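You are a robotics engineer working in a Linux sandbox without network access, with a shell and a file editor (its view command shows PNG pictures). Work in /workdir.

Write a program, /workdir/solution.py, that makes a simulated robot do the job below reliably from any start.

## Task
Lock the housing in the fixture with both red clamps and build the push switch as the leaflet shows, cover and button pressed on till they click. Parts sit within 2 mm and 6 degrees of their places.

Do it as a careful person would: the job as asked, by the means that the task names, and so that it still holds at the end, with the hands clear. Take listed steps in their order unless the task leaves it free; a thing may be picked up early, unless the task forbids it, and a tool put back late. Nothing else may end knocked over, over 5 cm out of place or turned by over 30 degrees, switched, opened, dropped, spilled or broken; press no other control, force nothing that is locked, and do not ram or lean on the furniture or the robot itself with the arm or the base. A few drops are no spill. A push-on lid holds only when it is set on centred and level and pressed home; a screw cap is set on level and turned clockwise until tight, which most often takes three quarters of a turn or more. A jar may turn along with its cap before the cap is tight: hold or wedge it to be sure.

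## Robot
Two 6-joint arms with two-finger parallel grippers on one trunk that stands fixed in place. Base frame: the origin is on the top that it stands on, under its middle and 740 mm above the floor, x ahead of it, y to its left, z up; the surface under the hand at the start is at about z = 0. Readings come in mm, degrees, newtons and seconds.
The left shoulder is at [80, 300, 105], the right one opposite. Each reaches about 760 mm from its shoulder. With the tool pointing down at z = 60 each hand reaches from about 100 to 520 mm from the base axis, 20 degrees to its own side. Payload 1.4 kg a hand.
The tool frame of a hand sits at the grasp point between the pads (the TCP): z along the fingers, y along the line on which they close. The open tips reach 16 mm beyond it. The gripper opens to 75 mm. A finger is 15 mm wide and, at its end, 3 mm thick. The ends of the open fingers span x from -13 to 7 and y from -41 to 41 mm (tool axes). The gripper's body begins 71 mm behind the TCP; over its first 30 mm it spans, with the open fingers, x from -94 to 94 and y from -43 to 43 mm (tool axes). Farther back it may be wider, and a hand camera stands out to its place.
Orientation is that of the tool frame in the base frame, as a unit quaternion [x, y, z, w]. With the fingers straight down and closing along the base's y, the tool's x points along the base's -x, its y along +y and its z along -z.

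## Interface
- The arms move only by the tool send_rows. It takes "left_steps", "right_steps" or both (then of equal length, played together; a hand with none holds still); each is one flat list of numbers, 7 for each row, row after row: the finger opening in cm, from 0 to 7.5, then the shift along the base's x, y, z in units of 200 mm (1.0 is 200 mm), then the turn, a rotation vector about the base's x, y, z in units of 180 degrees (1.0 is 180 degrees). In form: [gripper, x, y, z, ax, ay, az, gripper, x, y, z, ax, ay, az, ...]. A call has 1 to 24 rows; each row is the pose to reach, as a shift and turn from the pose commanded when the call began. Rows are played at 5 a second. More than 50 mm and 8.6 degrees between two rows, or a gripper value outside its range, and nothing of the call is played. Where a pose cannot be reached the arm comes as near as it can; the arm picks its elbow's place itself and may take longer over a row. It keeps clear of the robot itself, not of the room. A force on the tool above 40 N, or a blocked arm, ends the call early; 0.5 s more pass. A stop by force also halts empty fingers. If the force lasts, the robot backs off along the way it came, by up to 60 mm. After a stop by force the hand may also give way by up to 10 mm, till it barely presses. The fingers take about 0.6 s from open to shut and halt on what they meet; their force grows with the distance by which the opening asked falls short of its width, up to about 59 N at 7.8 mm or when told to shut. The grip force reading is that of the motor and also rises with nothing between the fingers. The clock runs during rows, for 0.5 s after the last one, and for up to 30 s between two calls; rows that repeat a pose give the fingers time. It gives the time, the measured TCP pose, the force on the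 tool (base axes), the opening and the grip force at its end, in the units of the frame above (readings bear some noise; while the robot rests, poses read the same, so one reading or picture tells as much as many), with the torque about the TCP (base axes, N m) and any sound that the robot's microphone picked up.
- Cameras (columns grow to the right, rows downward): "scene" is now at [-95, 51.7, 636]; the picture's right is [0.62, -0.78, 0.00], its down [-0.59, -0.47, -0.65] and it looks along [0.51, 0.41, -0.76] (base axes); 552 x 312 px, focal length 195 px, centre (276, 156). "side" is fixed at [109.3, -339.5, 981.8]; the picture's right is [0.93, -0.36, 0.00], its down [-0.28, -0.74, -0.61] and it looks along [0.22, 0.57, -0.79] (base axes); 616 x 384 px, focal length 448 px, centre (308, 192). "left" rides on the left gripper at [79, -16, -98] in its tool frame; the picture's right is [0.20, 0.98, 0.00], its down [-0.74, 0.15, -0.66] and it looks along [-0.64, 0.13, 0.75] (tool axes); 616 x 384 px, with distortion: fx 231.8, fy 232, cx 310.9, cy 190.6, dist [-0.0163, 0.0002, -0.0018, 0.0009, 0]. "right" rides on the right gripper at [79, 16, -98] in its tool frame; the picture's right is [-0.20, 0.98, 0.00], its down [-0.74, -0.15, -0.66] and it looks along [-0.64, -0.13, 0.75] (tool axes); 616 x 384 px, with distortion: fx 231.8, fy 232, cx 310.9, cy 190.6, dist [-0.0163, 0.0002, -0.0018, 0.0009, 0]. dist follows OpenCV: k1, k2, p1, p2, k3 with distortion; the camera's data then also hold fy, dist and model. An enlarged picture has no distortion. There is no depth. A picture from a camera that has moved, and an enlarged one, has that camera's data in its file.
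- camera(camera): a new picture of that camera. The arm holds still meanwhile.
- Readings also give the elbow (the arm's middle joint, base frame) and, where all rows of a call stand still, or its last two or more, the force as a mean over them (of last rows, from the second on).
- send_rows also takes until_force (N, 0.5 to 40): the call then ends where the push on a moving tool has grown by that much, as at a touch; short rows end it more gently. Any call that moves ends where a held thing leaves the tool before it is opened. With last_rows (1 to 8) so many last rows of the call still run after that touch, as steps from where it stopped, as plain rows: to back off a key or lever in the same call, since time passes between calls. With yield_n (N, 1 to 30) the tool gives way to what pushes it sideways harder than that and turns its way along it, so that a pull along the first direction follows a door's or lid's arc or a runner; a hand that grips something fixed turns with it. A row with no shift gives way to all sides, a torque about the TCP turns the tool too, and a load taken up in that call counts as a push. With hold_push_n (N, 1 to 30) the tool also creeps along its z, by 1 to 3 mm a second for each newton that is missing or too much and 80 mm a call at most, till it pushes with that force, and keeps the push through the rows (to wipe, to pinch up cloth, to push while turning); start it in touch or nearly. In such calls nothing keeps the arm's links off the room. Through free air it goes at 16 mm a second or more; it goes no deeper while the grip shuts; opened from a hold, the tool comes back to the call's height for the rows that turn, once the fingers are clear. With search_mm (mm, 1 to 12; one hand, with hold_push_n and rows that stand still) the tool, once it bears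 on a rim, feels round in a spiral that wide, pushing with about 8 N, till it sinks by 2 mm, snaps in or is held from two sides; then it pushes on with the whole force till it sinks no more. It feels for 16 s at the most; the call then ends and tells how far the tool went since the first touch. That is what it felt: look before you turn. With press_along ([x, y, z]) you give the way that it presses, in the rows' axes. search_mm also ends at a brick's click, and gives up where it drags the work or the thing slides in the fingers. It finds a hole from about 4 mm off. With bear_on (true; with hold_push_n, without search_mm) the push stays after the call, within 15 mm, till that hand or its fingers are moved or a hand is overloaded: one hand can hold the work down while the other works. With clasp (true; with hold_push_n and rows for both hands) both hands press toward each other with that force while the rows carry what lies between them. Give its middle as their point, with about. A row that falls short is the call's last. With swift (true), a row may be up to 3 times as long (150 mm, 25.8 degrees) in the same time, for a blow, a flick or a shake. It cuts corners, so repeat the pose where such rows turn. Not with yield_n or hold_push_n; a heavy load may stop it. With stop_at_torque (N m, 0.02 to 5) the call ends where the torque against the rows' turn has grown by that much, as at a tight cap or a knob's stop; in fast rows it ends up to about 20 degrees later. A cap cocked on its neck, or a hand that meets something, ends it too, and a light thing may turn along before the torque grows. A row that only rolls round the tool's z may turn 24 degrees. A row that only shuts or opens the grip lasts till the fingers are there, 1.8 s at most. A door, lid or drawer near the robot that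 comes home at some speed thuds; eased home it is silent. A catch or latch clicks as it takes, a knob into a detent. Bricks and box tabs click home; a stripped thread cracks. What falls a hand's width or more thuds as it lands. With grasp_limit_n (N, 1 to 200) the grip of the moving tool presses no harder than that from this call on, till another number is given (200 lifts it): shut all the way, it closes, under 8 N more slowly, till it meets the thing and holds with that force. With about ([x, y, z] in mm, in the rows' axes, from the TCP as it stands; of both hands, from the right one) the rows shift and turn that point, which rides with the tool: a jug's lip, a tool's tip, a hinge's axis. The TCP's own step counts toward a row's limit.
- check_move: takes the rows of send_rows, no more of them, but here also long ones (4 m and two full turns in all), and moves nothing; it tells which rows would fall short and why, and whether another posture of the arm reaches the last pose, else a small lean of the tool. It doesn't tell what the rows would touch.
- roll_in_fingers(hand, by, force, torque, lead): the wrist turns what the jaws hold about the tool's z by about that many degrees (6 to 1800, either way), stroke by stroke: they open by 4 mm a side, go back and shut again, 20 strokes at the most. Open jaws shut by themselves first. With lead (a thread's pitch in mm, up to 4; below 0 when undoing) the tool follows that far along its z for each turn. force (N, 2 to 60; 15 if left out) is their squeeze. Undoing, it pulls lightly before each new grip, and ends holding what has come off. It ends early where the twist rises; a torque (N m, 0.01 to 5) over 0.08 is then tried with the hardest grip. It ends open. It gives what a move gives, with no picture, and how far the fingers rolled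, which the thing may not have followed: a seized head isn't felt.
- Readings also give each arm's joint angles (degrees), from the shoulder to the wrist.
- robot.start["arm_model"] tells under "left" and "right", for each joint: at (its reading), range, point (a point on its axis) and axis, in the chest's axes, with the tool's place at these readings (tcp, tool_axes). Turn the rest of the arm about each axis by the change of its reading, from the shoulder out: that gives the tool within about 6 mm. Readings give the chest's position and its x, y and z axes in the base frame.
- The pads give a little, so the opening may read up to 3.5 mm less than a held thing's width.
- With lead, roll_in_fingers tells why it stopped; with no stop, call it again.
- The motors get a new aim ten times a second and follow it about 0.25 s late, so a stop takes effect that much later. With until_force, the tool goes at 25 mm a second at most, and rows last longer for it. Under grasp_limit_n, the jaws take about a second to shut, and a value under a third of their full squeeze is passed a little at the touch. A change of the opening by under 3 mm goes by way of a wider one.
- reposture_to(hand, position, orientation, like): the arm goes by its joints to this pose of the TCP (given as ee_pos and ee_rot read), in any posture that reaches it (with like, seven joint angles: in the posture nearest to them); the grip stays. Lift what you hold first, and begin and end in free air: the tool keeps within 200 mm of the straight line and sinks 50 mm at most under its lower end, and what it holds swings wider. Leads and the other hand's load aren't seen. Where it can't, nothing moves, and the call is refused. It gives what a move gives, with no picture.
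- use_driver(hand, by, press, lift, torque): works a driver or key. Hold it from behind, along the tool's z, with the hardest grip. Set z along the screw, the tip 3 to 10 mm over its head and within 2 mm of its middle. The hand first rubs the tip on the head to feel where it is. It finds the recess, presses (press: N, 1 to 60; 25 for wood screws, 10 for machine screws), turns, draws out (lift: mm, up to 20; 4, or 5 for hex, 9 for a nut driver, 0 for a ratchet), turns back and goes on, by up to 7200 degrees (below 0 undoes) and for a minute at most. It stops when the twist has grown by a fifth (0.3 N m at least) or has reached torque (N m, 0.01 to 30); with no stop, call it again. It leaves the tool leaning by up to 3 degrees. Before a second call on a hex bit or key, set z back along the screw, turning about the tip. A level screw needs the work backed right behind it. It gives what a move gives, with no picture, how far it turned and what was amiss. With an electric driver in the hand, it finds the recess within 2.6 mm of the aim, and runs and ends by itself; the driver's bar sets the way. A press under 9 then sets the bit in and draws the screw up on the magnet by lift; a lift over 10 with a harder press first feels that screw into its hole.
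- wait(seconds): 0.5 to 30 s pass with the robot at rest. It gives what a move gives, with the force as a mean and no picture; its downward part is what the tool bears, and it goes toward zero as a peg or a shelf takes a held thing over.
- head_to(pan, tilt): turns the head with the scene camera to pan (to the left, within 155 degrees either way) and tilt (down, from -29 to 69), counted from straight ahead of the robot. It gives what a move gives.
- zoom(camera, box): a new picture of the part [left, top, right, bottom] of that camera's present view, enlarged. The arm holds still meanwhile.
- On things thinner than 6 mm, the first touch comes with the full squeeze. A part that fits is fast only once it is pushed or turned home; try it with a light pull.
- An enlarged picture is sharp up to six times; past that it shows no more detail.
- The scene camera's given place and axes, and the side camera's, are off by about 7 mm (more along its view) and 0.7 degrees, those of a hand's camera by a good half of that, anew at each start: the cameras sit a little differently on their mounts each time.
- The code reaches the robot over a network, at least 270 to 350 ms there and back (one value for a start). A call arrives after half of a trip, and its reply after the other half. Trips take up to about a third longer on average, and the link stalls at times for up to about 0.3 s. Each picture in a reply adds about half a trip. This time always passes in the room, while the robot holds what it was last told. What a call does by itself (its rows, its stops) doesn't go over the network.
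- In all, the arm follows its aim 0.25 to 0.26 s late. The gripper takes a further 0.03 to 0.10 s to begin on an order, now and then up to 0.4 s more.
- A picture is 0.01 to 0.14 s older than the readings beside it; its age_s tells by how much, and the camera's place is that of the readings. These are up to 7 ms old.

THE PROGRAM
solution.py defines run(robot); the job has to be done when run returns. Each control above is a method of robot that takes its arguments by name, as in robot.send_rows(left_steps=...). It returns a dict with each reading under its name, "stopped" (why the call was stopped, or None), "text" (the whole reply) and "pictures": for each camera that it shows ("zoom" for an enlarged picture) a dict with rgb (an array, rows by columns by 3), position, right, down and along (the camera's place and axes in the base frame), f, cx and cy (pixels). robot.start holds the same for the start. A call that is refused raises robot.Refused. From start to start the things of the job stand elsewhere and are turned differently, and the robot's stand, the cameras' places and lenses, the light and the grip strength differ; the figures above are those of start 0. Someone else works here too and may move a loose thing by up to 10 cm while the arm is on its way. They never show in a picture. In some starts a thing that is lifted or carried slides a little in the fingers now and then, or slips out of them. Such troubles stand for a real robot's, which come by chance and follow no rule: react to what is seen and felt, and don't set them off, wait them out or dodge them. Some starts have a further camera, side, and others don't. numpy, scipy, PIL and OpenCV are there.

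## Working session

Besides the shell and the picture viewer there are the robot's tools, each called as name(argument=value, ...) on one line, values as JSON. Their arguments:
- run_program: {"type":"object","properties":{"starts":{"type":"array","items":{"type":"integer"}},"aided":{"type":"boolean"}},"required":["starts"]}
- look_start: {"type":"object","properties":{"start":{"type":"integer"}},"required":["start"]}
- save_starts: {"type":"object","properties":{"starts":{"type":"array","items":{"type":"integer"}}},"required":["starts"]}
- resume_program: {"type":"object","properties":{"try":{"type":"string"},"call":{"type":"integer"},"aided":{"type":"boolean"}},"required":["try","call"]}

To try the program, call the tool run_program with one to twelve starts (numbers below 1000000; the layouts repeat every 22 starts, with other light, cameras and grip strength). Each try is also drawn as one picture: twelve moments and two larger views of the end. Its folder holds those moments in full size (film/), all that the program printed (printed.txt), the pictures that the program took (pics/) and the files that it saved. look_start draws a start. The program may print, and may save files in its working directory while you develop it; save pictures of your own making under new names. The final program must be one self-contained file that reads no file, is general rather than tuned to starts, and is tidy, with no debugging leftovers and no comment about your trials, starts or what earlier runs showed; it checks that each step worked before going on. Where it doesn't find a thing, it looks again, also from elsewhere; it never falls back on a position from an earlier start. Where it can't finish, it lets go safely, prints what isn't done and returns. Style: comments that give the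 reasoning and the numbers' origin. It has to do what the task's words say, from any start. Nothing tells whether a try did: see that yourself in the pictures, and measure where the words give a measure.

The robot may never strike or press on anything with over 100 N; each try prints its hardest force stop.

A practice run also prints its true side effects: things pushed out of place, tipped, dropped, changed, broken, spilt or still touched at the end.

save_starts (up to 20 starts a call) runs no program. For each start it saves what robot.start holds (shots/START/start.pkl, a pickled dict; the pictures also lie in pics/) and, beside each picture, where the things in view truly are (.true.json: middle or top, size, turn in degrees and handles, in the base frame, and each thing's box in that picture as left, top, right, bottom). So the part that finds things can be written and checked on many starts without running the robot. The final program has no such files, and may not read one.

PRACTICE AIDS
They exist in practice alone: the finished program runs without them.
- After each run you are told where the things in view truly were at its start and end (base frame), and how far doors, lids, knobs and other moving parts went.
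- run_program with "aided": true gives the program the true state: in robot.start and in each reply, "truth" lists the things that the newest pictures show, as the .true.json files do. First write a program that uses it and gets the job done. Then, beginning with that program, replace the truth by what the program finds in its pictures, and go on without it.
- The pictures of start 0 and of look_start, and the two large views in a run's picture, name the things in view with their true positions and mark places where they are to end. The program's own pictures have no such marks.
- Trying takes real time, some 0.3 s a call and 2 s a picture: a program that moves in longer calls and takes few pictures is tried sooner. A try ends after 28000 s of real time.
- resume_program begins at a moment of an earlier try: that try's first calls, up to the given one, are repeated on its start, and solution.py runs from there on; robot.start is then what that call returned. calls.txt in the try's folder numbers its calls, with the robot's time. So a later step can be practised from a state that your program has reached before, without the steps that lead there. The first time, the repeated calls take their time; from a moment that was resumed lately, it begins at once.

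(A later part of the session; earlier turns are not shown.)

```bash
cd /workdir; ls; wc -l parts/*.py; cat harness.py; cat parts/10_geom.py parts/20_shape.py parts/25_body.py
```

```text
KEEP
__pycache__
ba.py
ba2.py
ba3.py
cal0.py
cal1.py
cal2.py
dims.py
dimsfinger.py
dimsfix.py
fr.py
fr2.py
harness.py
layouts.json
lib.py
mktruth.py
mont.py
parts
parts_bak_ctx4
pics
runs
shots
solution.py
src
start0
stiff.py
t1.py
t2.py
t3.py
t4.py
t5.py
t6.py
t7.py
t8.py
tab.py
tr.sh
v
   102 parts/10_geom.py
   157 parts/20_shape.py
   149 parts/25_body.py
   165 parts/30_models.py
   123 parts/40_fit.py
   113 parts/45_search.py
   116 parts/50_belief.py
   195 parts/60_arm.py
   220 parts/70_cell.py
   251 parts/75_finding.py
   181 parts/80_planning.py
   256 parts/85_handling.py
   102 parts/90_job.py
  2130 total
# dev only: tracing wrappers round the final-style parts
from lib import *
import lib,os,traceback
class Wrap:
    def __init__(s,robot):
        s._r=robot;s.start=robot.start;s.Refused=robot.Refused;s.n=0;s.last=robot.start;s.truth={};s.clock=0;s.note(robot.start)
    def note(s,r):
        s.clock=r.get('clock',s.clock)
        if r.get('truth'): s.truth=r['truth']
    def __getattr__(s,n):
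        if n.startswith('_'): raise AttributeError(n)
        def call(**kw):
            r=getattr(s._r,n)(**kw);s.n+=1;s.note(r)
            if 'clock' in r:
                s.last=r
                odd=[l for l in r['text'].splitlines() if not l.startswith(('clock','left_','right_','chest','head pan','left joints allow','right joints allow'))]
                if odd or r['stopped']: say('  TEXT',n,r['stopped'],' | '.join(odd)[:300])
            return r
        return call
    def __getstate__(s): return {k:v for k,v in s.__dict__.items() if k not in('_r','Refused','last')}
    def __setstate__(s,d): s.__dict__.update(d)
W=[None];T0=time.time();TRACE=[]
def say(*a):
    if not TRACE: TRACE.append(open('trace.txt','w'))
    print(f'[{W[0].n:3d}]',*a,file=TRACE[0],flush=True)
def wrap_robot(robot):
    TRACE.clear();W[0]=Wrap(robot);return W[0]
def fmt(T): return '(%.1f %.1f %.1f | %.1f %.1f %.1f)'%tuple(to_twist(T))
_fit=Cell.fit
def fit(self,view,name,expected=None):
    t=time.time();E=self.pose(name) if expected is None else expected;d=self.belief.doubt(view.camera,name)
    f=_fit(self,view,name,expected)
    say(f'   fit {name} sup {f.support:.2f} mer {f.merit:.2f} L{f.length:.0f} f{view.f:.0f} off',fmt(inv(E)@f.T),'sig %.1f %.1f'%(np.sqrt(np.trace(d[:3,:3])),np.sqrt(np.trace(d[3:,3:]))),f'{time.time()-t:.1f}s')
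    os.makedirs('fits',exist_ok=True);o=self.occluders(view,[name])
    if max(view.size)<1000:
        view.im=draw(view,kind_of(name).shape,f.T,o,im=getattr(view,'im',None));cv2.imwrite(f'fits/{W[0].n:03d}.jpg',view.im,[1,85])
    pickle.dump(dict(rgb=cv2.imencode('.png',view.rgb)[1],f=view.f,centre=view.centre,T=view.T,E=E,fit=f.T,doubt=d,others=[x for x in o if norm(x.middle-E[:3,3])<250],name=name),open(f'fits/{W[0].n:03d}_{name.split()[0]}.pkl','wb')) if os.path.exists('/workdir/KEEP') else None
    return f
Cell.fit=fit
_settle=Arm.settle
def settle(self,T,*a,**k):
    n=W[0].n;e0=fmt(inv(self.T)@T);r=_settle(self,T,*a,**k);say(f'   settle {e0} -> {fmt(inv(self.T)@T)} in {W[0].n-n}');return r
Arm.settle=settle
_travel=Cell.travel
def travel(self,arm,goal):
    t=time.time();r=_travel(self,arm,goal);say(f'   travel {arm.side} {np.round(goal)} err {np.round(arm.joints-goal,1)} {time.time()-t:.1f}s');return r
def checkpoint(obj,label):
    pickle.dump(obj,open(f'cp_{label}.pkl','wb'));say('CHECKPOINT',label,'call',W[0].n)
def restore(robot,path):
    obj=pickle.load(open(path,'rb'));w=obj.robot;w._r=robot;w.Refused=robot.Refused;w.last=robot.start;W[0]=w;TRACE.clear();return obj
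lib.say=say;lib.fmt=fmt
KEY={'contact unit':'contact','orange terminal':'orange','green terminal':'green','first cord grip':'cord','second cord grip':'cord'}
def seed(cell,S):
    B=cell.belief;rng=np.random.default_rng(0)
    for name in ['fixture','leaflet',*PARTS]:
        T=truepose(S,KEY.get(name,name))[name.startswith('second')]
        T=shift(*rng.normal(0,3,2))@T;B.put(name,T,level_spread(T,5,.3,.1,2));cell.known.add(name)
    for name,end in CLAMPS.items(): B.put(name,clamp_pose(end,0),spread(.3,.3,.3,.1,.1,2),'fixture');cell.known.add(name)
def fetch(cell,arm,name):
    B=cell.belief
    V=cell.viewpoints(arm,cell.pose(name)[:3,3],190,but=(name,));cell.travel(arm,V[0]);say(name,cell.look(arm,name),fmt(cell.pose(name)))
    G=grasps(kind_of(name),np.eye(4),SEATS[name].depth,(-30,-20,-10,0,10,20,30))
    p,op=cell.pick_costs(arm,name,cell.pose(name),G);f,turn=cell.fitting_costs(arm,name,G);k=np.argmin(p+f)
    say('grasp',k,fmt(G[k].T),op[k],turn[k],(p+f)[k])
    if not np.isfinite((p+f)[k]): return None
    cell.pick(arm,name,G[k],op[k]);say('held',arm.opening,fmt(inv(B.value[name])))
    return turn[k]

_advance=Job.advance
def advance(self,name):
    pickle.dump(self,open(f'cp_{W[0].n:03d}.pkl','wb'));say('ADVANCE',name,'clock',W[0].clock)
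    return _advance(self,name)
Job.advance=advance
_find=Finder.find
def find(self,name):
    say('FIND',name);r=_find(self,name);say('FOUND',name,fmt(self.pose(name)));return r
Finder.find=find
_route=Cell.route
def route(self,arm,goal):
    t=time.time();r=_route(self,arm,goal);say(f'   route {arm.side} {np.round(goal)} {None if r is None else len(r)} {time.time()-t:.1f}s');return r
Cell.route=route
def devrun(robot,path=None):
    job=restore(robot,path) if path else Job(wrap_robot(robot))
    try:
        job.build();job.finish()
    except Exception: say(traceback.format_exc());print(traceback.format_exc()[-600:])
    say('END clock',W[0].clock)
from collections import namedtuple
from itertools import product

import cv2
import numpy as np
from scipy import ndimage
from scipy.sparse import csgraph
from scipy.spatial import ConvexHull
from scipy.spatial.transform import Rotation


# ======================================================================================
# Rigid transforms.  Millimetres and degrees throughout; a twist is [shift, rotation vector].
# ======================================================================================

def rot_x(degrees):
    c, s = np.cos(np.radians(degrees)), np.sin(np.radians(degrees))
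    return np.array([[1, 0, 0], [0, c, -s], [0, s, c]])


def rot_y(degrees):
    c, s = np.cos(np.radians(degrees)), np.sin(np.radians(degrees))
    return np.array([[c, 0, s], [0, 1, 0], [-s, 0, c]])


def rot_z(degrees):
    c, s = np.cos(np.radians(degrees)), np.sin(np.radians(degrees))
    return np.array([[c, -s, 0], [s, c, 0], [0, 0, 1]])


def pose(R=None, p=(0, 0, 0)):
    T = np.eye(4)
    if R is not None:
        T[:3, :3] = R
    T[:3, 3] = p
    return T


def shift(x=0.0, y=0.0, z=0.0):
    return pose(None, (x, y, z))


def upright(x, y, yaw, z=0.0):
    return pose(rot_z(yaw), (x, y, z))


def inv(T):
    return pose(T[:3, :3].T, -T[:3, :3].T @ T[:3, 3])


def apply(T, points):
    return np.asarray(points, float) @ T[:3, :3].T + T[:3, 3]


def from_twist(x):
    return pose(cv2.Rodrigues(np.radians(np.asarray(x[3:], float)))[0], x[:3])


def to_twist(T):
    return np.r_[T[:3, 3], Rotation.from_matrix(T[:3, :3]).as_rotvec(degrees=True)]


def adjoint(T):
    """Matrix that carries a small twist from the frame T into T's parent frame."""
    R, (x, y, z) = T[:3, :3], T[:3, 3]
    A = np.zeros((6, 6))
    A[:3, :3] = A[3:, 3:] = R
    A[:3, 3:] = np.radians(np.array([[0, -z, y], [z, 0, -x], [-y, x, 0]]) @ R)
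    return A


def spread(*sigmas):
    """Covariance of independent errors."""
    return np.diag(np.square(np.array(sigmas, float)))


def yaw_of(T):
    return np.degrees(np.arctan2(T[1, 0], T[0, 0]))


def tilt_of(T):
    return np.degrees(np.arccos(np.clip(T[2, 2], -1, 1)))


def wrap(degrees, period=360):
    return (degrees + period / 2) % period - period / 2


def unit(v):
    return v / (np.linalg.norm(v, axis=-1, keepdims=True) + 1e-12)


def norm(v):
    return float(np.linalg.norm(v))


def off_segment(points, a, b):
    """Distance of points from the straight piece between a and b."""
    points, along = points - a, np.subtract(b, a)
    t = np.clip((points * along).sum(-1, keepdims=True) / np.square(along).sum(-1, keepdims=True), 0, 1)
    return np.linalg.norm(points - t * along, axis=-1)


# ======================================================================================
# Wire-frame shapes
# ======================================================================================

def box(width, depth, corner=0.01, key=None):
    """Outline of a box with cut corners, as its distance from the middle every 45 degrees.
    The larger key cut lies at the corner (-x, -y)."""
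    a, b = width / 2, depth / 2
    slant = (a + b - corner) / np.sqrt(2)
    keyed = slant if key is None else (a + b - key) / np.sqrt(2)
    return np.array([a, slant, b, slant, a, keyed, b, slant])


def disc(radius, sides=24):
    return np.full(sides, float(radius))


class Solid:
    """A convex body, given by its corners and its bounding planes."""

    def __init__(self, corners, planes):
        self.corners, self.planes = corners, planes
        self.middle = (corners.min(0) + corners.max(0)) / 2
        self.radius = np.linalg.norm(corners - self.middle, axis=1).max()

    def moved(self, T):
        normals = self.planes[:, :3] @ T[:3, :3].T
        return Solid(apply(T, self.corners), np.c_[normals, self.planes[:, 3] + normals @ T[:3, 3]])

    def grown(self, margin):
        return Solid(self.corners, self.planes + (0, 0, 0, margin))

    def distance(self, points):
        """Never more than the true distance, so it errs on the safe side."""
        return (points @ self.planes[:, :3].T - self.planes[:, 3]).max(-1)

    def hides(self, points, eye):
        """Which of the points lie behind or inside the body, seen from the eye."""
        start = points @ self.planes[:, :3].T - self.planes[:, 3]
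        rate = (self.planes[:, :3] @ eye - self.planes[:, 3]) - start
        t = -start / np.where(np.abs(rate) < 1e-9, 1e-9, rate)
        enter = np.where(rate < 0, t, 0).max(1)
        leave = np.where(rate >= 0, t, 1).min(1)
        return np.maximum(enter, 0) < np.minimum(leave, 1)


def hidden(points, eye, solids):
    """Which of the points are hidden by any of the bodies.  Only rays that pass near one are traced."""
    result = np.zeros(len(points), bool)
    if len(solids) and len(points):
        toward = np.array([solid.middle for solid in solids]) - eye
        tangent = np.square(toward).sum(1) - np.square([solid.radius for solid in solids])
        near = toward @ unit(points - eye).T > np.where(tangent > 0, np.sqrt(np.abs(tangent)), -np.inf)[:, None]
        for k in np.flatnonzero(near.any(1)):
            result[near[k]] |= solids[k].hides(points[near[k]], eye)
    return result


def hull(points):
    points = np.array(points, float)
    planes = np.unique(np.round(ConvexHull(points).equations, 6), axis=0)
    return Solid(points, planes * [1, 1, 1, -1])


def block(xs, ys, zs):
    return hull([(x, y, z) for x in xs for y in ys for z in zs])


class Shape:
    """The edges of a thing as sample points, each with its direction and the normals of the two
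    faces that meet there, plus the convex bodies that can hide them."""

    def __init__(self, step):
        self.step = step
        self.samples = np.zeros((0, 15))
        self.solids = []

    def edge(self, a, b, normal_a, normal_b, outline_only=False, sunk=0.0):
        length = norm(b - a)
        if length < 0.15:
            return
        n = int(np.ceil(length / self.step))
        t = (np.arange(n)[:, None] + 0.5) / n
        rest = np.array([*(b - a) / length, *normal_a, *normal_b, outline_only, sunk, length / n])
        self.samples = np.vstack([self.samples, np.hstack([a + t * (b - a), np.tile(rest, (n, 1))])])

    def sweep(self, outline, profile, at, sunk=0.0):
        """Sweep a profile of (height, inset) points round an outline.  The profile runs so that
        the material lies to its inner side: up an outer wall, inward over a top, down a pocket."""
        angles = np.radians(360 * np.arange(len(outline)) / len(outline))
        out = np.c_[np.cos(angles), np.sin(angles), 0 * angles]
        side = np.c_[-np.sin(angles), np.cos(angles), 0 * angles]
        rings = []
        for z, inset in profile:
            d = outline - inset
            along = (np.roll(d, -1) - d * np.cos(angles[1])) / np.sin(angles[1])
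            rings.append(apply(at, out * d[:, None] + side * along[:, None] + [0, 0, z]))
        normals = [unit(out * (z1 - z0) + [0, 0, i1 - i0]) @ at[:3, :3].T
                   for (z0, i0), (z1, i1) in zip(profile, profile[1:])]
        for j in range(1, len(profile) - 1):
            # A bevel is lit much like the top beside it, so their common edge shows only as an outline.
            slopes = sorted(n[0] @ at[:3, 2] for n in normals[j - 1:j + 1])
            faint = 0.5 < slopes[0] < 0.9
            for k in range(len(outline)):
                a, b = rings[j][k - 1], rings[j][k]
                if (b - a) @ at[:3, :3] @ side[k] > 0:
                    self.edge(a, b, normals[j - 1][k], normals[j][k], faint, sunk)
                if profile[j + 1][0] - profile[j][0] > 3:
                    self.edge(b, rings[j + 1][k], normals[j][k], normals[j][(k + 1) % len(outline)],
                              outline_only=len(outline) > 8)
        return rings

    def body(self, outline, bottom, top, bevel=0.0, foot=0.0, at=np.eye(4)):
        """An upright prism; bevel and foot are the 45 degree cuts round its top and bottom."""
        profile = [(bottom, foot + 1), (bottom, foot)] + [(bottom + foot, 0)] * bool(foot)
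        profile += [(top - bevel, 0)] * bool(bevel) + [(top, bevel), (top, bevel + 1)]
        self.solids.append(hull(np.concatenate(self.sweep(outline, profile, at)[1:-1])))

    def mark(self, outline, at):
        """An outline on a flat face: a screw, an inlay or the rim of a hole."""
        self.sweep(outline, [(0, -1), (0, 0), (0, 1)], at)

    def pocket(self, outline, lead_in, at):
        """The rim of a pocket with a 45 degree lead-in."""
        self.sweep(outline, [(0, -lead_in - 1), (0, -lead_in), (-lead_in, 0), (-lead_in - 1, 0)], at, sunk=4.0)

    def slab(self, corners, thickness):
        """A flat convex piece, given by the corners of its face, anticlockwise as seen from outside."""
        corners = np.array(corners, float)
        normal = unit(np.cross(corners[1] - corners[0], corners[2] - corners[1]))
        for a, b in zip(corners, np.roll(corners, -1, 0)):
            side = unit(np.cross(b - a, normal))
            self.edge(a, b, side, normal)
            self.edge(a - thickness * normal, b - thickness * normal, side, -normal, outline_only=True)
        self.solids.append(hull(np.r_[corners, corners - thickness * normal]))

    def visible(self, eye, T=np.eye(4), others=()):
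        """Mask of the samples seen from the eye, with the shape at T among other bodies."""
        s, own_eye = self.samples, apply(inv(T), eye)
        ray = unit(own_eye - s[:, :3])
        facing_a, facing_b = (ray * s[:, 6:9]).sum(1), (ray * s[:, 9:12]).sum(1)
        seen = np.where(s[:, 12] > 0, facing_a * facing_b < 0, np.maximum(facing_a, facing_b) > 0.03)
        lifted = s[:, :3] + ray * (0.6 + s[:, 13:14])
        seen[seen] = ~hidden(lifted[seen], own_eye, self.solids)
        seen[seen] = ~hidden(apply(T, lifted[seen]), eye, others)
        return seen

    def thinned(self, count):
        shape = Shape(self.step)
        shape.samples, shape.solids = self.samples[::1 + len(self.samples) // count], self.solids
        return shape

    @property
    def corners(self):
        return np.concatenate([solid.corners for solid in self.solids])

# ======================================================================================
# The robot's build.  Lengths are those of robot.start["arm_model"]; joints count from the upright
# upper arm, the level forearm and the hand that points straight down.
# ======================================================================================

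SIDES = {"left": 1, "right": -1}
OTHER = {"left": "right", "right": "left"}
UPPER_ARM, FOREARM, WRIST = 264.0, (245.0, 60.0), 74.0
TOOL_OFFSET = np.array([44.0, 0.0, 166.3])          # from the wrist to the TCP, in tool axes
DOWN = np.diag([-1.0, 1.0, -1.0])
JOINT_AXES = (2, 1, 1, 1, 0, 2)
# The ranges less 2 degrees; shoulder and elbow also keep the arm well away from its singular postures.
JOINT_LOW = np.array([-148, -52, -67, -178, -88, -118.0])
JOINT_HIGH = np.array([148, 118, 85, -2, 88, 118.0])
FOLDED = np.array([0, -44, 22, -22, 0, 0.0])        # the hand is then 220 mm up, close to its shoulder
TIP = 15.4                                          # the fingertips lie this far beyond the TCP
FULL_OPENING = 75.0


def shoulder(side):
    return np.array([60.0, 300.0 * SIDES[side], 105.0])


def link_frames(side, joints):
    """Frames of the six links and of the tool, for one set of joint angles or an array of them."""
    angles = np.radians(np.asarray(joints, float))
    origins = (shoulder(side), (20, 0, 0), (0, 0, UPPER_ARM), (FOREARM[0], 0, FOREARM[1]), (0, 0, -WRIST), (0, 0, 0))
    frames, T = [], np.eye(4)
    for j, (axis, origin) in enumerate(zip(JOINT_AXES, origins)):
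        a, b = (axis + 1) % 3, (axis + 2) % 3
        step = np.tile(pose(None, origin), angles.shape[:-1] + (1, 1))
        step[..., a, a] = step[..., b, b] = np.cos(angles[..., j])
        step[..., b, a] = np.sin(angles[..., j])
        step[..., a, b] = -step[..., b, a]
        T = T @ step
        frames.append(T)
    return frames + [T @ pose(DOWN, DOWN @ TOOL_OFFSET)]


def tool_frame(side, joints):
    return link_frames(side, joints)[-1]


def joints_at(side, T):
    """Joint angles (elbow up) for one tool pose or an array of them; NaN where it is too far."""
    R = T[..., :3, :3]
    w = T[..., :3, 3] - R @ TOOL_OFFSET - shoulder(side)
    heading = np.arctan2(w[..., 1], w[..., 0])
    c, s = np.cos(heading)[..., None], np.sin(heading)[..., None]
    M = R @ DOWN
    ahead, aside = c * M[..., 0, :] + s * M[..., 1, :], c * M[..., 1, :] - s * M[..., 0, :]
    pitch = np.arctan2(ahead[..., 2], M[..., 2, 2])
    r = np.hypot(w[..., 0], w[..., 1]) + WRIST * np.sin(pitch) - 20
    z = w[..., 2] + WRIST * np.cos(pitch)
    span, fore = np.hypot(r, z), np.hypot(*FOREARM)
    with np.errstate(invalid="ignore"):
        lean = np.pi / 2 - np.arctan2(z, r) - np.arccos((span ** 2 + UPPER_ARM ** 2 - fore ** 2) / (2 * span * UPPER_ARM))
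        elbow = (np.pi / 2 + np.arctan2(FOREARM[1], FOREARM[0])
                 - np.arccos((UPPER_ARM ** 2 + fore ** 2 - span ** 2) / (2 * UPPER_ARM * fore)))
    return np.degrees(np.stack([heading, lean, elbow, pitch - lean - elbow, np.arcsin(np.clip(-aside[..., 2], -1, 1)),
                                np.arctan2(aside[..., 0], aside[..., 1])], -1))


def joint_room(joints):
    """Degrees left to the nearest end of a joint."""
    return np.nan_to_num(np.minimum(joints - JOINT_LOW, JOINT_HIGH - joints).min(-1), nan=-99)


# Cross-sections of a finger as (z, x of its back edge, thickness); its straight edge lies at x = 6.
FINGER = ((TIP, -6, 2.8), (-10, -26, 7.3), (-22, -42, 12.5), (-52, -95, 27))


def finger_section(section, opening, finger):
    z, back, thickness = section
    return [(x, finger * (opening / 2 + t), z) for x in (6, back) for t in (0, thickness)]


def finger_solids(opening):
    return [hull(finger_section(a, opening, finger) + finger_section(b, opening, finger))
            for finger in (-1, 1) for a, b in zip(FINGER, FINGER[1:])]


def finger_shape(opening):
    """The edges near the fingertips that a hand camera sees as an outline."""
    shape = Shape(1.0)
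    for finger in (-1, 1):
        cap, tip, kink, front, heel, back = (np.array([x, finger * (opening / 2 + t), z]) for x, t, z in (
            (6.45, 0.94, 14.43), (5.87, 2.82, 15.06), (5.96, 7.14, -9.24), (6, 0, 15.35), (-5.9, 0, 15.2), (-26, 0, -10.46)))
        for a, b, normal in ((cap, tip, (1, 0, 0)), (tip, kink, (1, 0, 0)),
                             (front, heel, (0, -finger, 0)), (heel, back, (0, -finger, 0))):
            shape.edge(a, b, normal, normal)
    return shape


def camera_corners(camera):
    """The hand camera is a 28 mm cube behind its lens."""
    return apply(camera, [(x, y, z) for x in (-14, 14) for y in (-14, 14) for z in (-28, 0)])


def hand_balls(opening, camera):
    """The hand as balls (x, y, z, radius) in the tool frame; they lie closest at the fingertips."""
    zs, backs, thicknesses = np.array(FINGER)[::-1].T
    points = []
    for z in (TIP, 12, 8, 3, -3, -10, -20, -31, -42, -52):
        back, thickness = np.interp(z, zs, backs), np.interp(z, zs, thicknesses)
        for x in np.linspace(back, 6, 3 if z > -15 else 5):
            points += [(x, finger * (opening / 2 + t), z) for finger in (-1, 1) for t in (0, thickness)]
    rail = max(50, opening / 2 + 33)
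    points += [(x, y, z) for x in (-98, -46, 6) for y in (-rail, 0, rail) for z in (-55, -85)]
    points += list(camera_corners(camera))
    balls = [(*p, 0) for p in points] + [(x, camera[1, 3] * (x + 44) / 123, -115, 9) for x in (0, 25, 50)]
    balls = np.array(balls + [(-44, 0, z, 34) for z in (-110, -140, -166, -200, -240)])
    balls[:, 3] += 0.05 * np.maximum(np.linalg.norm(balls[:, :3] - (0, 0, TIP), axis=1) - 30, 0)    # for 3 degrees of error
    return balls


def carried(frames, balls):
    """The middles of balls that ride with each of some frames."""
    return np.einsum("nij,mj->nmi", frames[:, :3, :3], balls[:, :3]) + frames[:, None, :3, 3]


# Balls round the forearm, in its own frame.
FOREARM_BALLS = np.array([(0, 0, 0, 48)] + [(x, 0, 60, 42) for x in (45, 95, 145, 195, 245)], float)


def arm_solids(side, joints, opening, camera):
    """One arm as convex bodies, as it hides things and stands in the other arm's way."""
    _, upper, fore, wrist, _, _, tool = link_frames(side, joints)
    rail = max(50, opening / 2 + 33)
    hand = finger_solids(opening) + [block((-98, 8), (-rail, rail), (-90, -52)), block((-78, -10), (-34, 34), (-200, -85)),
                                     block((-20, 85), sorted((0, 1.4 * camera[1, 3])), (-124, -106)), hull(camera_corners(camera))]
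    return [solid.moved(tool) for solid in hand] + [
        block((-36, 36), (-38, 38), (-30, UPPER_ARM + 36)).moved(upper),
        block((-36, 275), (-38, 38), (15, 98)).moved(fore), block((-42, 70), (-42, 42), (-120, 30)).moved(wrist)]


def column(x, y, radius, bottom, top):
    turns = np.radians(np.arange(0, 360, 30))
    return hull([(x + radius * np.cos(a), y + radius * np.sin(a), z) for a in turns for z in (bottom, top)])


# The pole that leans back from the origin up to the head, and the arms' bases with their plates.
STAND = [column(0, 0, 52, 0, 14), column(0, 0, 44, 0, 60),
         hull(np.r_[column(0, 0, 24, 0, 1).corners, column(-140, 0, 24, 450, 451).corners]),
         *[column(65, y, 50, 0, 142) for y in (-300, 300)], *[block((23, 97), (y - 101, y + 101), (0, 4)) for y in (-300, 300)]]
# The robot refuses to bring a hand into these capsules (two ends and a radius).
# They were measured with check_move and are right to about 10 mm.
GUARDS = [((0, 0, 0), (0, 0, 35), 54), ((0, 0, 0), (-140, 0, 450), 34), *[((70, y - 78, 40), (70, y + 78, 40), 38) for y in (-300, 300)]]
UPPER_ARM_GUARD = 42
```

```bash
cd /workdir; cat parts/30_models.py parts/40_fit.py
```

```text
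# ======================================================================================
# The things of the job.  Sizes were measured in close pictures of the hand cameras.
# Each frame has its origin under the middle of the thing.  In the built switch all are turned like
# the fixture: x from the left clamp to the right one, y to the back, where the teal sensor sits.
# ======================================================================================

NEST_FLOOR, NEST_TOP = 62.0, 68.7       # heights of the fixture's nest
HOUSING_TOP = 22.0
CLAMP_PIVOT = 83.0                      # from the middle of the nest


def clamp_pose(end, angle):
    """Pose in the fixture of the left (end -1) or right (+1) clamp; it is open at 0 and shut at 90."""
    return upright(end * CLAMP_PIVOT, 0, -end * angle)


def clamp_shape():
    shape = Shape(1.5)
    shape.body(box(7.8, 29.6, 2), 78, 100.2, bevel=1.2, at=shift(y=-0.9))
    nose = [(-7.9, 9.8), (-7.9, -9.9), (-4.95, -26.7), (4.95, -26.7), (7.9, -9.9), (7.9, 9.8)]
    shape.slab([(x, y, 78) for x, y in nose], 6.0)
    return shape


def fixture_shape():
    shape = Shape(4.0)
    shape.body(box(330, 122, 8), 0, 12.2, bevel=0.5)
    shape.body(box(208, 104, 10), 50, 61.7, bevel=0.5)
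    shape.body(box(146.5, 76, 6), 61.7, NEST_TOP, bevel=0.5)
    shape.pocket(box(132.8, 56.8, key=12.2), 1.5, shift(z=NEST_TOP))
    shape.body(box(32, 12, 2), 66.7, 78.7, bevel=1.5, at=shift(-30, 45))
    for y in (-1, 1):
        for x in (-1, 0, 1):
            shape.mark(disc(2.1, 12), shift(45 * x, 33.45 * y, 68.9))
        for x in (-1, 1):
            shape.mark(disc(4.05, 12), shift(92 * x, 40 * y, 62.3))
            shape.mark(disc(5, 12), shift(153 * x, 49.5 * y, 12.7))
    # Uprights, motor and cable get no edges; they only hide things and stand in the way.
    for inner, outer in ((-104, -122), (104, 126)):
        shape.solids.append(hull([(x, y * half, z) for x in (inner, outer) for y in (-1, 1)
                                  for half, z in ((47, 0), (22, 67))]))
    shape.solids += [block((-104, 104), (-38, 38), (0, 50)), block((-192, -122), (-24, 24), (12, 69)),
                     block((-173, -141), (24, 86), (24, 59)), block((-169, -151), (86, 119), (0, 46))]
    return shape


def plates_shape():
    """The arms' base plates, in the base frame.  They are the landmarks for the head camera."""
    shape = Shape(2.5)
    for y in (-300, 300):
        shape.body(box(70, 200, 5), 0, 2, at=shift(60, y))
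        for x, along in product((40, 80), (-90, -50, 50, 90)):
            shape.mark(disc(3.2, 12), shift(x, y + along, 1))
    return shape


def leaflet_shape():
    """An A3 sheet that leans back over its own foot."""
    shape = Shape(14.0)
    shape.slab([(-210, -96, 3), (210, -96, 3), (210, 51, 265), (-210, 51, 265)], 2.0)
    shape.slab([(-210, -96, 2), (210, -96, 2), (210, 96, 2), (-210, 96, 2)], 2.0)
    return shape


def housing_shape():
    shape = Shape(2.5)
    shape.body(box(132, 56, 2, key=12), 0, 8, bevel=0.5, foot=0.8)
    shape.body(box(104, 56, 2), 8, 16, bevel=0.5)
    shape.body(box(98, 50.3), 16, HOUSING_TOP, bevel=1.0)
    shape.pocket(box(26.8, 29.8, key=6.2), 1.0, shift(0, -7, HOUSING_TOP))
    shape.pocket(disc(6.4), 1.0, shift(0, 17, HOUSING_TOP))
    for x in (-1, 1):
        shape.pocket(box(22.8, 29.8, key=6.2), 1.0, shift(34 * x, -7, HOUSING_TOP))
        shape.pocket(box(22.8, 9.8), 1.0, shift(34 * x, 17, HOUSING_TOP))
        shape.mark(disc(2.65, 12), shift(59 * x, 18, 8.4))
    return shape


def contact_shape():
    shape = Shape(1.3)
    shape.body(box(26, 29, 0.7, key=6), 0, 25, bevel=0.6, foot=1.0)
    shape.body(disc(3.5, 16), 25, 39, bevel=0.5)
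    for x in (-1, 1):
        shape.mark(box(5, 14), shift(9.5 * x, 2, 25.05))
    return shape


def terminal_shape():
    shape = Shape(1.3)
    shape.body(box(22, 29, 0.7, key=6), 0, 25, bevel=0.5, foot=1.1)
    for y in (-8, 0, 8):
        shape.mark(disc(3.05, 16), shift(2.1, y, 25))
    return shape


def cord_grip_shape():
    shape = Shape(1.2)
    shape.body(box(22, 9, 0.8), 0, 23.5, bevel=0.5, foot=1.0)
    for end in (-1, 1):
        shape.mark(disc(2.44, 12), shift(7.5 * end, 0, 24))
        shape.mark(disc(3.1, 16), pose(rot_x(90 * end), (0, -4.55 * end, 16.8)))
    return shape


def lamp_shape():
    shape = Shape(1.2)
    shape.body(disc(6), 0, 16, foot=1.0)
    shape.body(disc(5.8), 16, 32, bevel=2.0)
    return shape


def cover_shape():
    shape = Shape(2.2)
    shape.body(box(104, 56, 2), 0, 19, bevel=0.5)
    shape.mark(disc(7.05), shift(0, 17, 19))
    shape.mark(disc(4.7), shift(0, -7, 19))
    return shape


def button_shape():
    shape = Shape(1.5)
    shape.body(disc(12), 0, 15, bevel=1.6, foot=1.0)
    return shape


def lattice(xs, ys, zs):
    return np.array([(x, y, z) for x in np.linspace(*xs, 4) for y in np.linspace(*ys, 3) for z in zs], float)


class Kind:
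    """What is known of a kind of thing.  Its tint (mean and spread of log red/green, log blue/green
    and log green, each less the bench's) shows at the coloured points; it looks the same after a
    turn by its period (0 if it is round); the grain (mm) is the step of a first, coarse search;
    the size is that of the block by which it is gripped."""

    def __init__(self, shape, tint, spreads, coloured, period, grain, size=None):
        self.shape, self.sketch = shape, shape.thinned(250)
        self.tint, self.spreads, self.coloured = tint, spreads, coloured
        self.period, self.grain, self.size = period, grain, size
        self.corners = shape.corners[ConvexHull(shape.corners).vertices]
        self.radius = np.hypot(*self.corners[:, :2].T).max()

    def rests(self):
        """Its poses on a level surface: upright first, then on its sides and upside down."""
        turns = [np.eye(3), rot_x(90), rot_x(180)] + [rot_y(90)] * (self.period > 0)
        turns += [rot_x(-90), rot_y(-90)] * (self.period == 360)
        body = self.shape.solids[0].middle
        return [pose(R, (*-(R @ body)[:2], -(self.corners @ R.T)[:, 2].min())) for R in turns]


WHITE, RED = (0.14, -0.16, 0.55), (1.0, -0.12, -0.6)
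SHEET = np.array([(x, -96 + 147 * t, 3 + 262 * t) for x in np.linspace(-195, 195, 7) for t in np.linspace(0.05, 0.95, 6)])
KINDS = {
    "fixture": Kind(fixture_shape(), (-0.95, -0.18, 0.17), (0.3, 0.08, 0.5), lattice((-40, -20), (43, 47), [76]), 360, 8),
    "leaflet": Kind(leaflet_shape(), WHITE, (0.05, 0.05, 0.5), SHEET, 360, 16),
    "clamp": Kind(clamp_shape(), RED, (0.3, 0.12, 0.5), lattice((-2, 2), (-12, 12), [83, 95]), 360, 2),
    "housing": Kind(housing_shape(), (0.12, -0.09, 0.1), (0.05, 0.05, 0.5), lattice((-56, 56), (-24, 24), [7]), 360, 3, (132, 56, 16)),
    "contact unit": Kind(contact_shape(), (0.11, -0.09, -0.8), (0.08, 0.09, 0.4), lattice((-9, 9), (-11, 11), [4, 14]), 360, 2, (26, 29, 25)),
    "orange terminal": Kind(terminal_shape(), (0.8, -0.6, -0.35), (0.17, 0.17, 0.5), lattice((-8, 8), (-11, 11), [4, 20]), 360, 2, (22, 29, 25)),
    "green terminal": Kind(terminal_shape(), (-0.47, -0.6, -0.05), (0.15, 0.15, 0.5), lattice((-8, 8), (-11, 11), [4, 20]), 360, 2, (22, 29, 25)),
    "cord grip": Kind(cord_grip_shape(), (0.14, -0.14, 0.3), (0.05, 0.05, 0.35), lattice((-8, 8), (-2, 2), [4, 20]), 180, 1.5, (22, 9, 23.5)),
    "lamp": Kind(lamp_shape(), (0.48, -1.05, 0.15), (0.14, 0.35, 0.4), lattice((-2, 2), (-2, 2), [21, 28]), 0, 1.5, (11.6, 11.6, 32)),
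    "cover": Kind(cover_shape(), WHITE, (0.05, 0.05, 0.3), lattice((-46, 46), (-23, 23), [4, 15]), 360, 3, (104, 56, 19)),
    "button": Kind(button_shape(), RED, (0.3, 0.12, 0.5), lattice((-7, 7), (-6, 6), [4, 11]), 0, 2, (24, 24, 14)),
}

# ======================================================================================
# Fitting shapes to pictures
# ======================================================================================

def sample_image(image, uv):
    """Bilinear look-up at an array of pixel positions of any shape."""
    flat = np.asarray(uv, np.float32).reshape(-1, 2)
    padded = np.resize(flat, (-(-len(flat) // 1024) * 1024, 2)).reshape(-1, 1024, 2)
    values = cv2.remap(image, padded, None, cv2.INTER_LINEAR, borderMode=cv2.BORDER_REPLICATE)
    return values.reshape(padded.shape[0] * 1024, -1)[:len(flat)].reshape(uv.shape[:-1] + image.shape[2:])


class View:
    """A picture without distortion, and the camera's pose T in the frame that we work in."""

    def __init__(self, picture):
        self.f, self.centre = float(picture["f"]), np.array([picture["cx"], picture["cy"]], float)
        rgb = np.ascontiguousarray(picture["rgb"][..., :3])
        if "dist" in picture:
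            (cx, cy), fy = self.centre, picture["fy"]
            rgb = cv2.undistort(rgb, np.array([[self.f, 0, cx], [0, fy, cy], [0, 0, 1]]),
                                np.array(picture["dist"], float), None,
                                np.array([[self.f, 0, cx], [0, self.f, cy], [0, 0, 1]]))
        self.centre -= 0.5          # the given centre counts from the first pixel's corner
        self.rgb = rgb
        self.smooth = cv2.GaussianBlur(rgb.astype(np.float32), (0, 0), 0.7)
        self.size = np.array(rgb.shape[1::-1])
        axes = np.array([picture["right"], picture["down"], picture["along"]], float).T
        self.given = pose(Rotation.from_matrix(axes).as_matrix(), picture["position"])
        self.T = self.given

    @property
    def eye(self):
        return self.T[:3, 3]

    def pixels(self, in_camera):
        return self.centre + self.f * in_camera[..., :2] / np.maximum(in_camera[..., 2:], 1.0)

    def project(self, points):
        return self.pixels(apply(inv(self.T), points))

    def inside(self, uv, border=2):
        return ((uv > border) & (uv < self.size - 1 - border)).all(-1)

    def on_plane(self, uv, z):
        """Where the rays through these pixels meet the level plane at height z."""
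        xy = (np.asarray(uv, float) - self.centre) / self.f
        ray = np.concatenate([xy, np.ones_like(xy[..., :1])], -1) @ self.T[:3, :3].T
        return self.eye + ray * ((z - self.eye[2]) / np.minimum(ray[..., 2:], -1e-3))

    def edges_of(self, shape, T, seen):
        """For the chosen samples of a shape at T: pixel, unit normal in the picture, the normal
        shift per twist of the shape, and the length that each stands for, in pixels."""
        M = inv(self.T) @ T
        s = shape.samples[seen]
        P, D = apply(M, s[:, :3]), s[:, 3:6] @ M[:3, :3].T
        z = np.maximum(P[:, 2:], 1.0)
        tangent = self.f * (D[:, :2] - P[:, :2] / z * D[:, 2:]) / z
        normal = unit(tangent[:, ::-1] * [-1, 1])
        gradient = (self.f / z * np.c_[normal, -(normal * P[:, :2] / z).sum(1)]) @ M[:3, :3]
        jacobian = np.c_[gradient, np.radians(np.cross(s[:, :3], gradient))]
        return self.pixels(P), normal, jacobian, np.linalg.norm(tangent, axis=1) * s[:, 14]

    def nearest_edges(self, uv, normal, scale):
        """Search along each normal.  Gives the mean offset of the picture's edges there, weighted by
        their contrast and by a bell of the given width, and how sure (0 to 1) that there is one."""
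        reach = int(np.ceil(3 * scale)) + 2
        t = np.arange(-reach - 1, reach + 2, dtype=float)
        line = uv[:, None] + t[:, None] * normal[:, None]
        aside = 1.2 * normal[:, None, ::-1] * [1, -1]
        profile = sum(sample_image(self.smooth, line + k * aside) for k in (-1, 0, 1)) / 3
        slope = np.linalg.norm(profile[:, 2:] - profile[:, :-2], axis=2)
        left, mid, right = slope[:, :-2], slope[:, 1:-1], slope[:, 2:]
        where = t[2:-2] + np.clip(0.5 * (right - left) / np.maximum(2 * mid - left - right, 1e-6), -0.5, 0.5)
        contrast = np.maximum(mid - 3, 0) / (profile[:, 2:-2].mean(2) + 40)     # 3 grey levels are grain
        peak = (mid >= left) & (mid > right) & (mid > 0.4 * ndimage.maximum_filter1d(mid, 9))   # no halos
        strength = peak * contrast ** 2 / (contrast ** 2 + 0.07 ** 2)
        weight = strength * np.exp(-0.5 * (where / scale) ** 2)
        total = weight.sum(1)
        return (weight * where).sum(1) / (total + 1e-9), np.minimum(total, 1.0)


class Fit:
    """A fitted pose T, the information that the pictures alone gave on it, the share of the
    shape's visible edges that were found (support) and their length in pixels.  The merit is the
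    support, less a little for the surprise: the squared sigmas that it lies from the expected pose."""

    def __init__(self, T, information, pull, support, length, surprise):
        self.T, self.information, self.pull = T, information, pull
        self.support, self.length, self.merit = support, length, support - 0.003 * surprise


def seen_samples(view, shape, T, others):
    return shape.visible(view.eye, T, others) & view.inside(view.project(apply(T, shape.samples[:, :3])), 3)


def fit_shape(views, shape, expected, covariance, others=(), start=None, capture=1.5):
    """Move the shape until its edges lie on those of the pictures.  It is drawn toward the expected
    pose by the covariance (of a twist in its own frame); the search narrows from capture (mm)
    to under a pixel."""
    T = expected if start is None else start
    prior = np.linalg.inv(covariance)
    for stage in (0, 0, 0.15, 0.3, 0.45, 0.6, 0.7, 0.8, 0.9, 1, 1, 1, 1):
        information, pull, found, length = np.zeros((6, 6)), np.zeros(6), 0.0, 1e-9
        for view in views:
            seen = seen_samples(view, shape, T, others)
            if seen.sum() < 3:
                continue
            wide = np.clip(capture * view.f / norm(view.eye - T[:3, 3]), 1.0, 14.0)
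            scale = wide ** (1 - stage) * 0.8 ** stage
            uv, normal, J, span = view.edges_of(shape, T, seen)
            offset, sure = view.nearest_edges(uv, normal, scale)
            # Errors along an edge are alike, so 25 pixels of it count as one measurement.
            w = sure * span / 25 / (0.5 * scale) ** 2
            information += J.T @ (J * w[:, None])
            pull += J.T @ (w * offset)
            found, length = found + sure @ span, length + span.sum()
        step = np.linalg.solve(information + prior, pull - prior @ to_twist(inv(expected) @ T))
        T = T @ from_twist(step)
    offset = to_twist(inv(expected) @ T)
    return Fit(T, information, pull - information @ step, found / length, length, offset @ prior @ offset)
```

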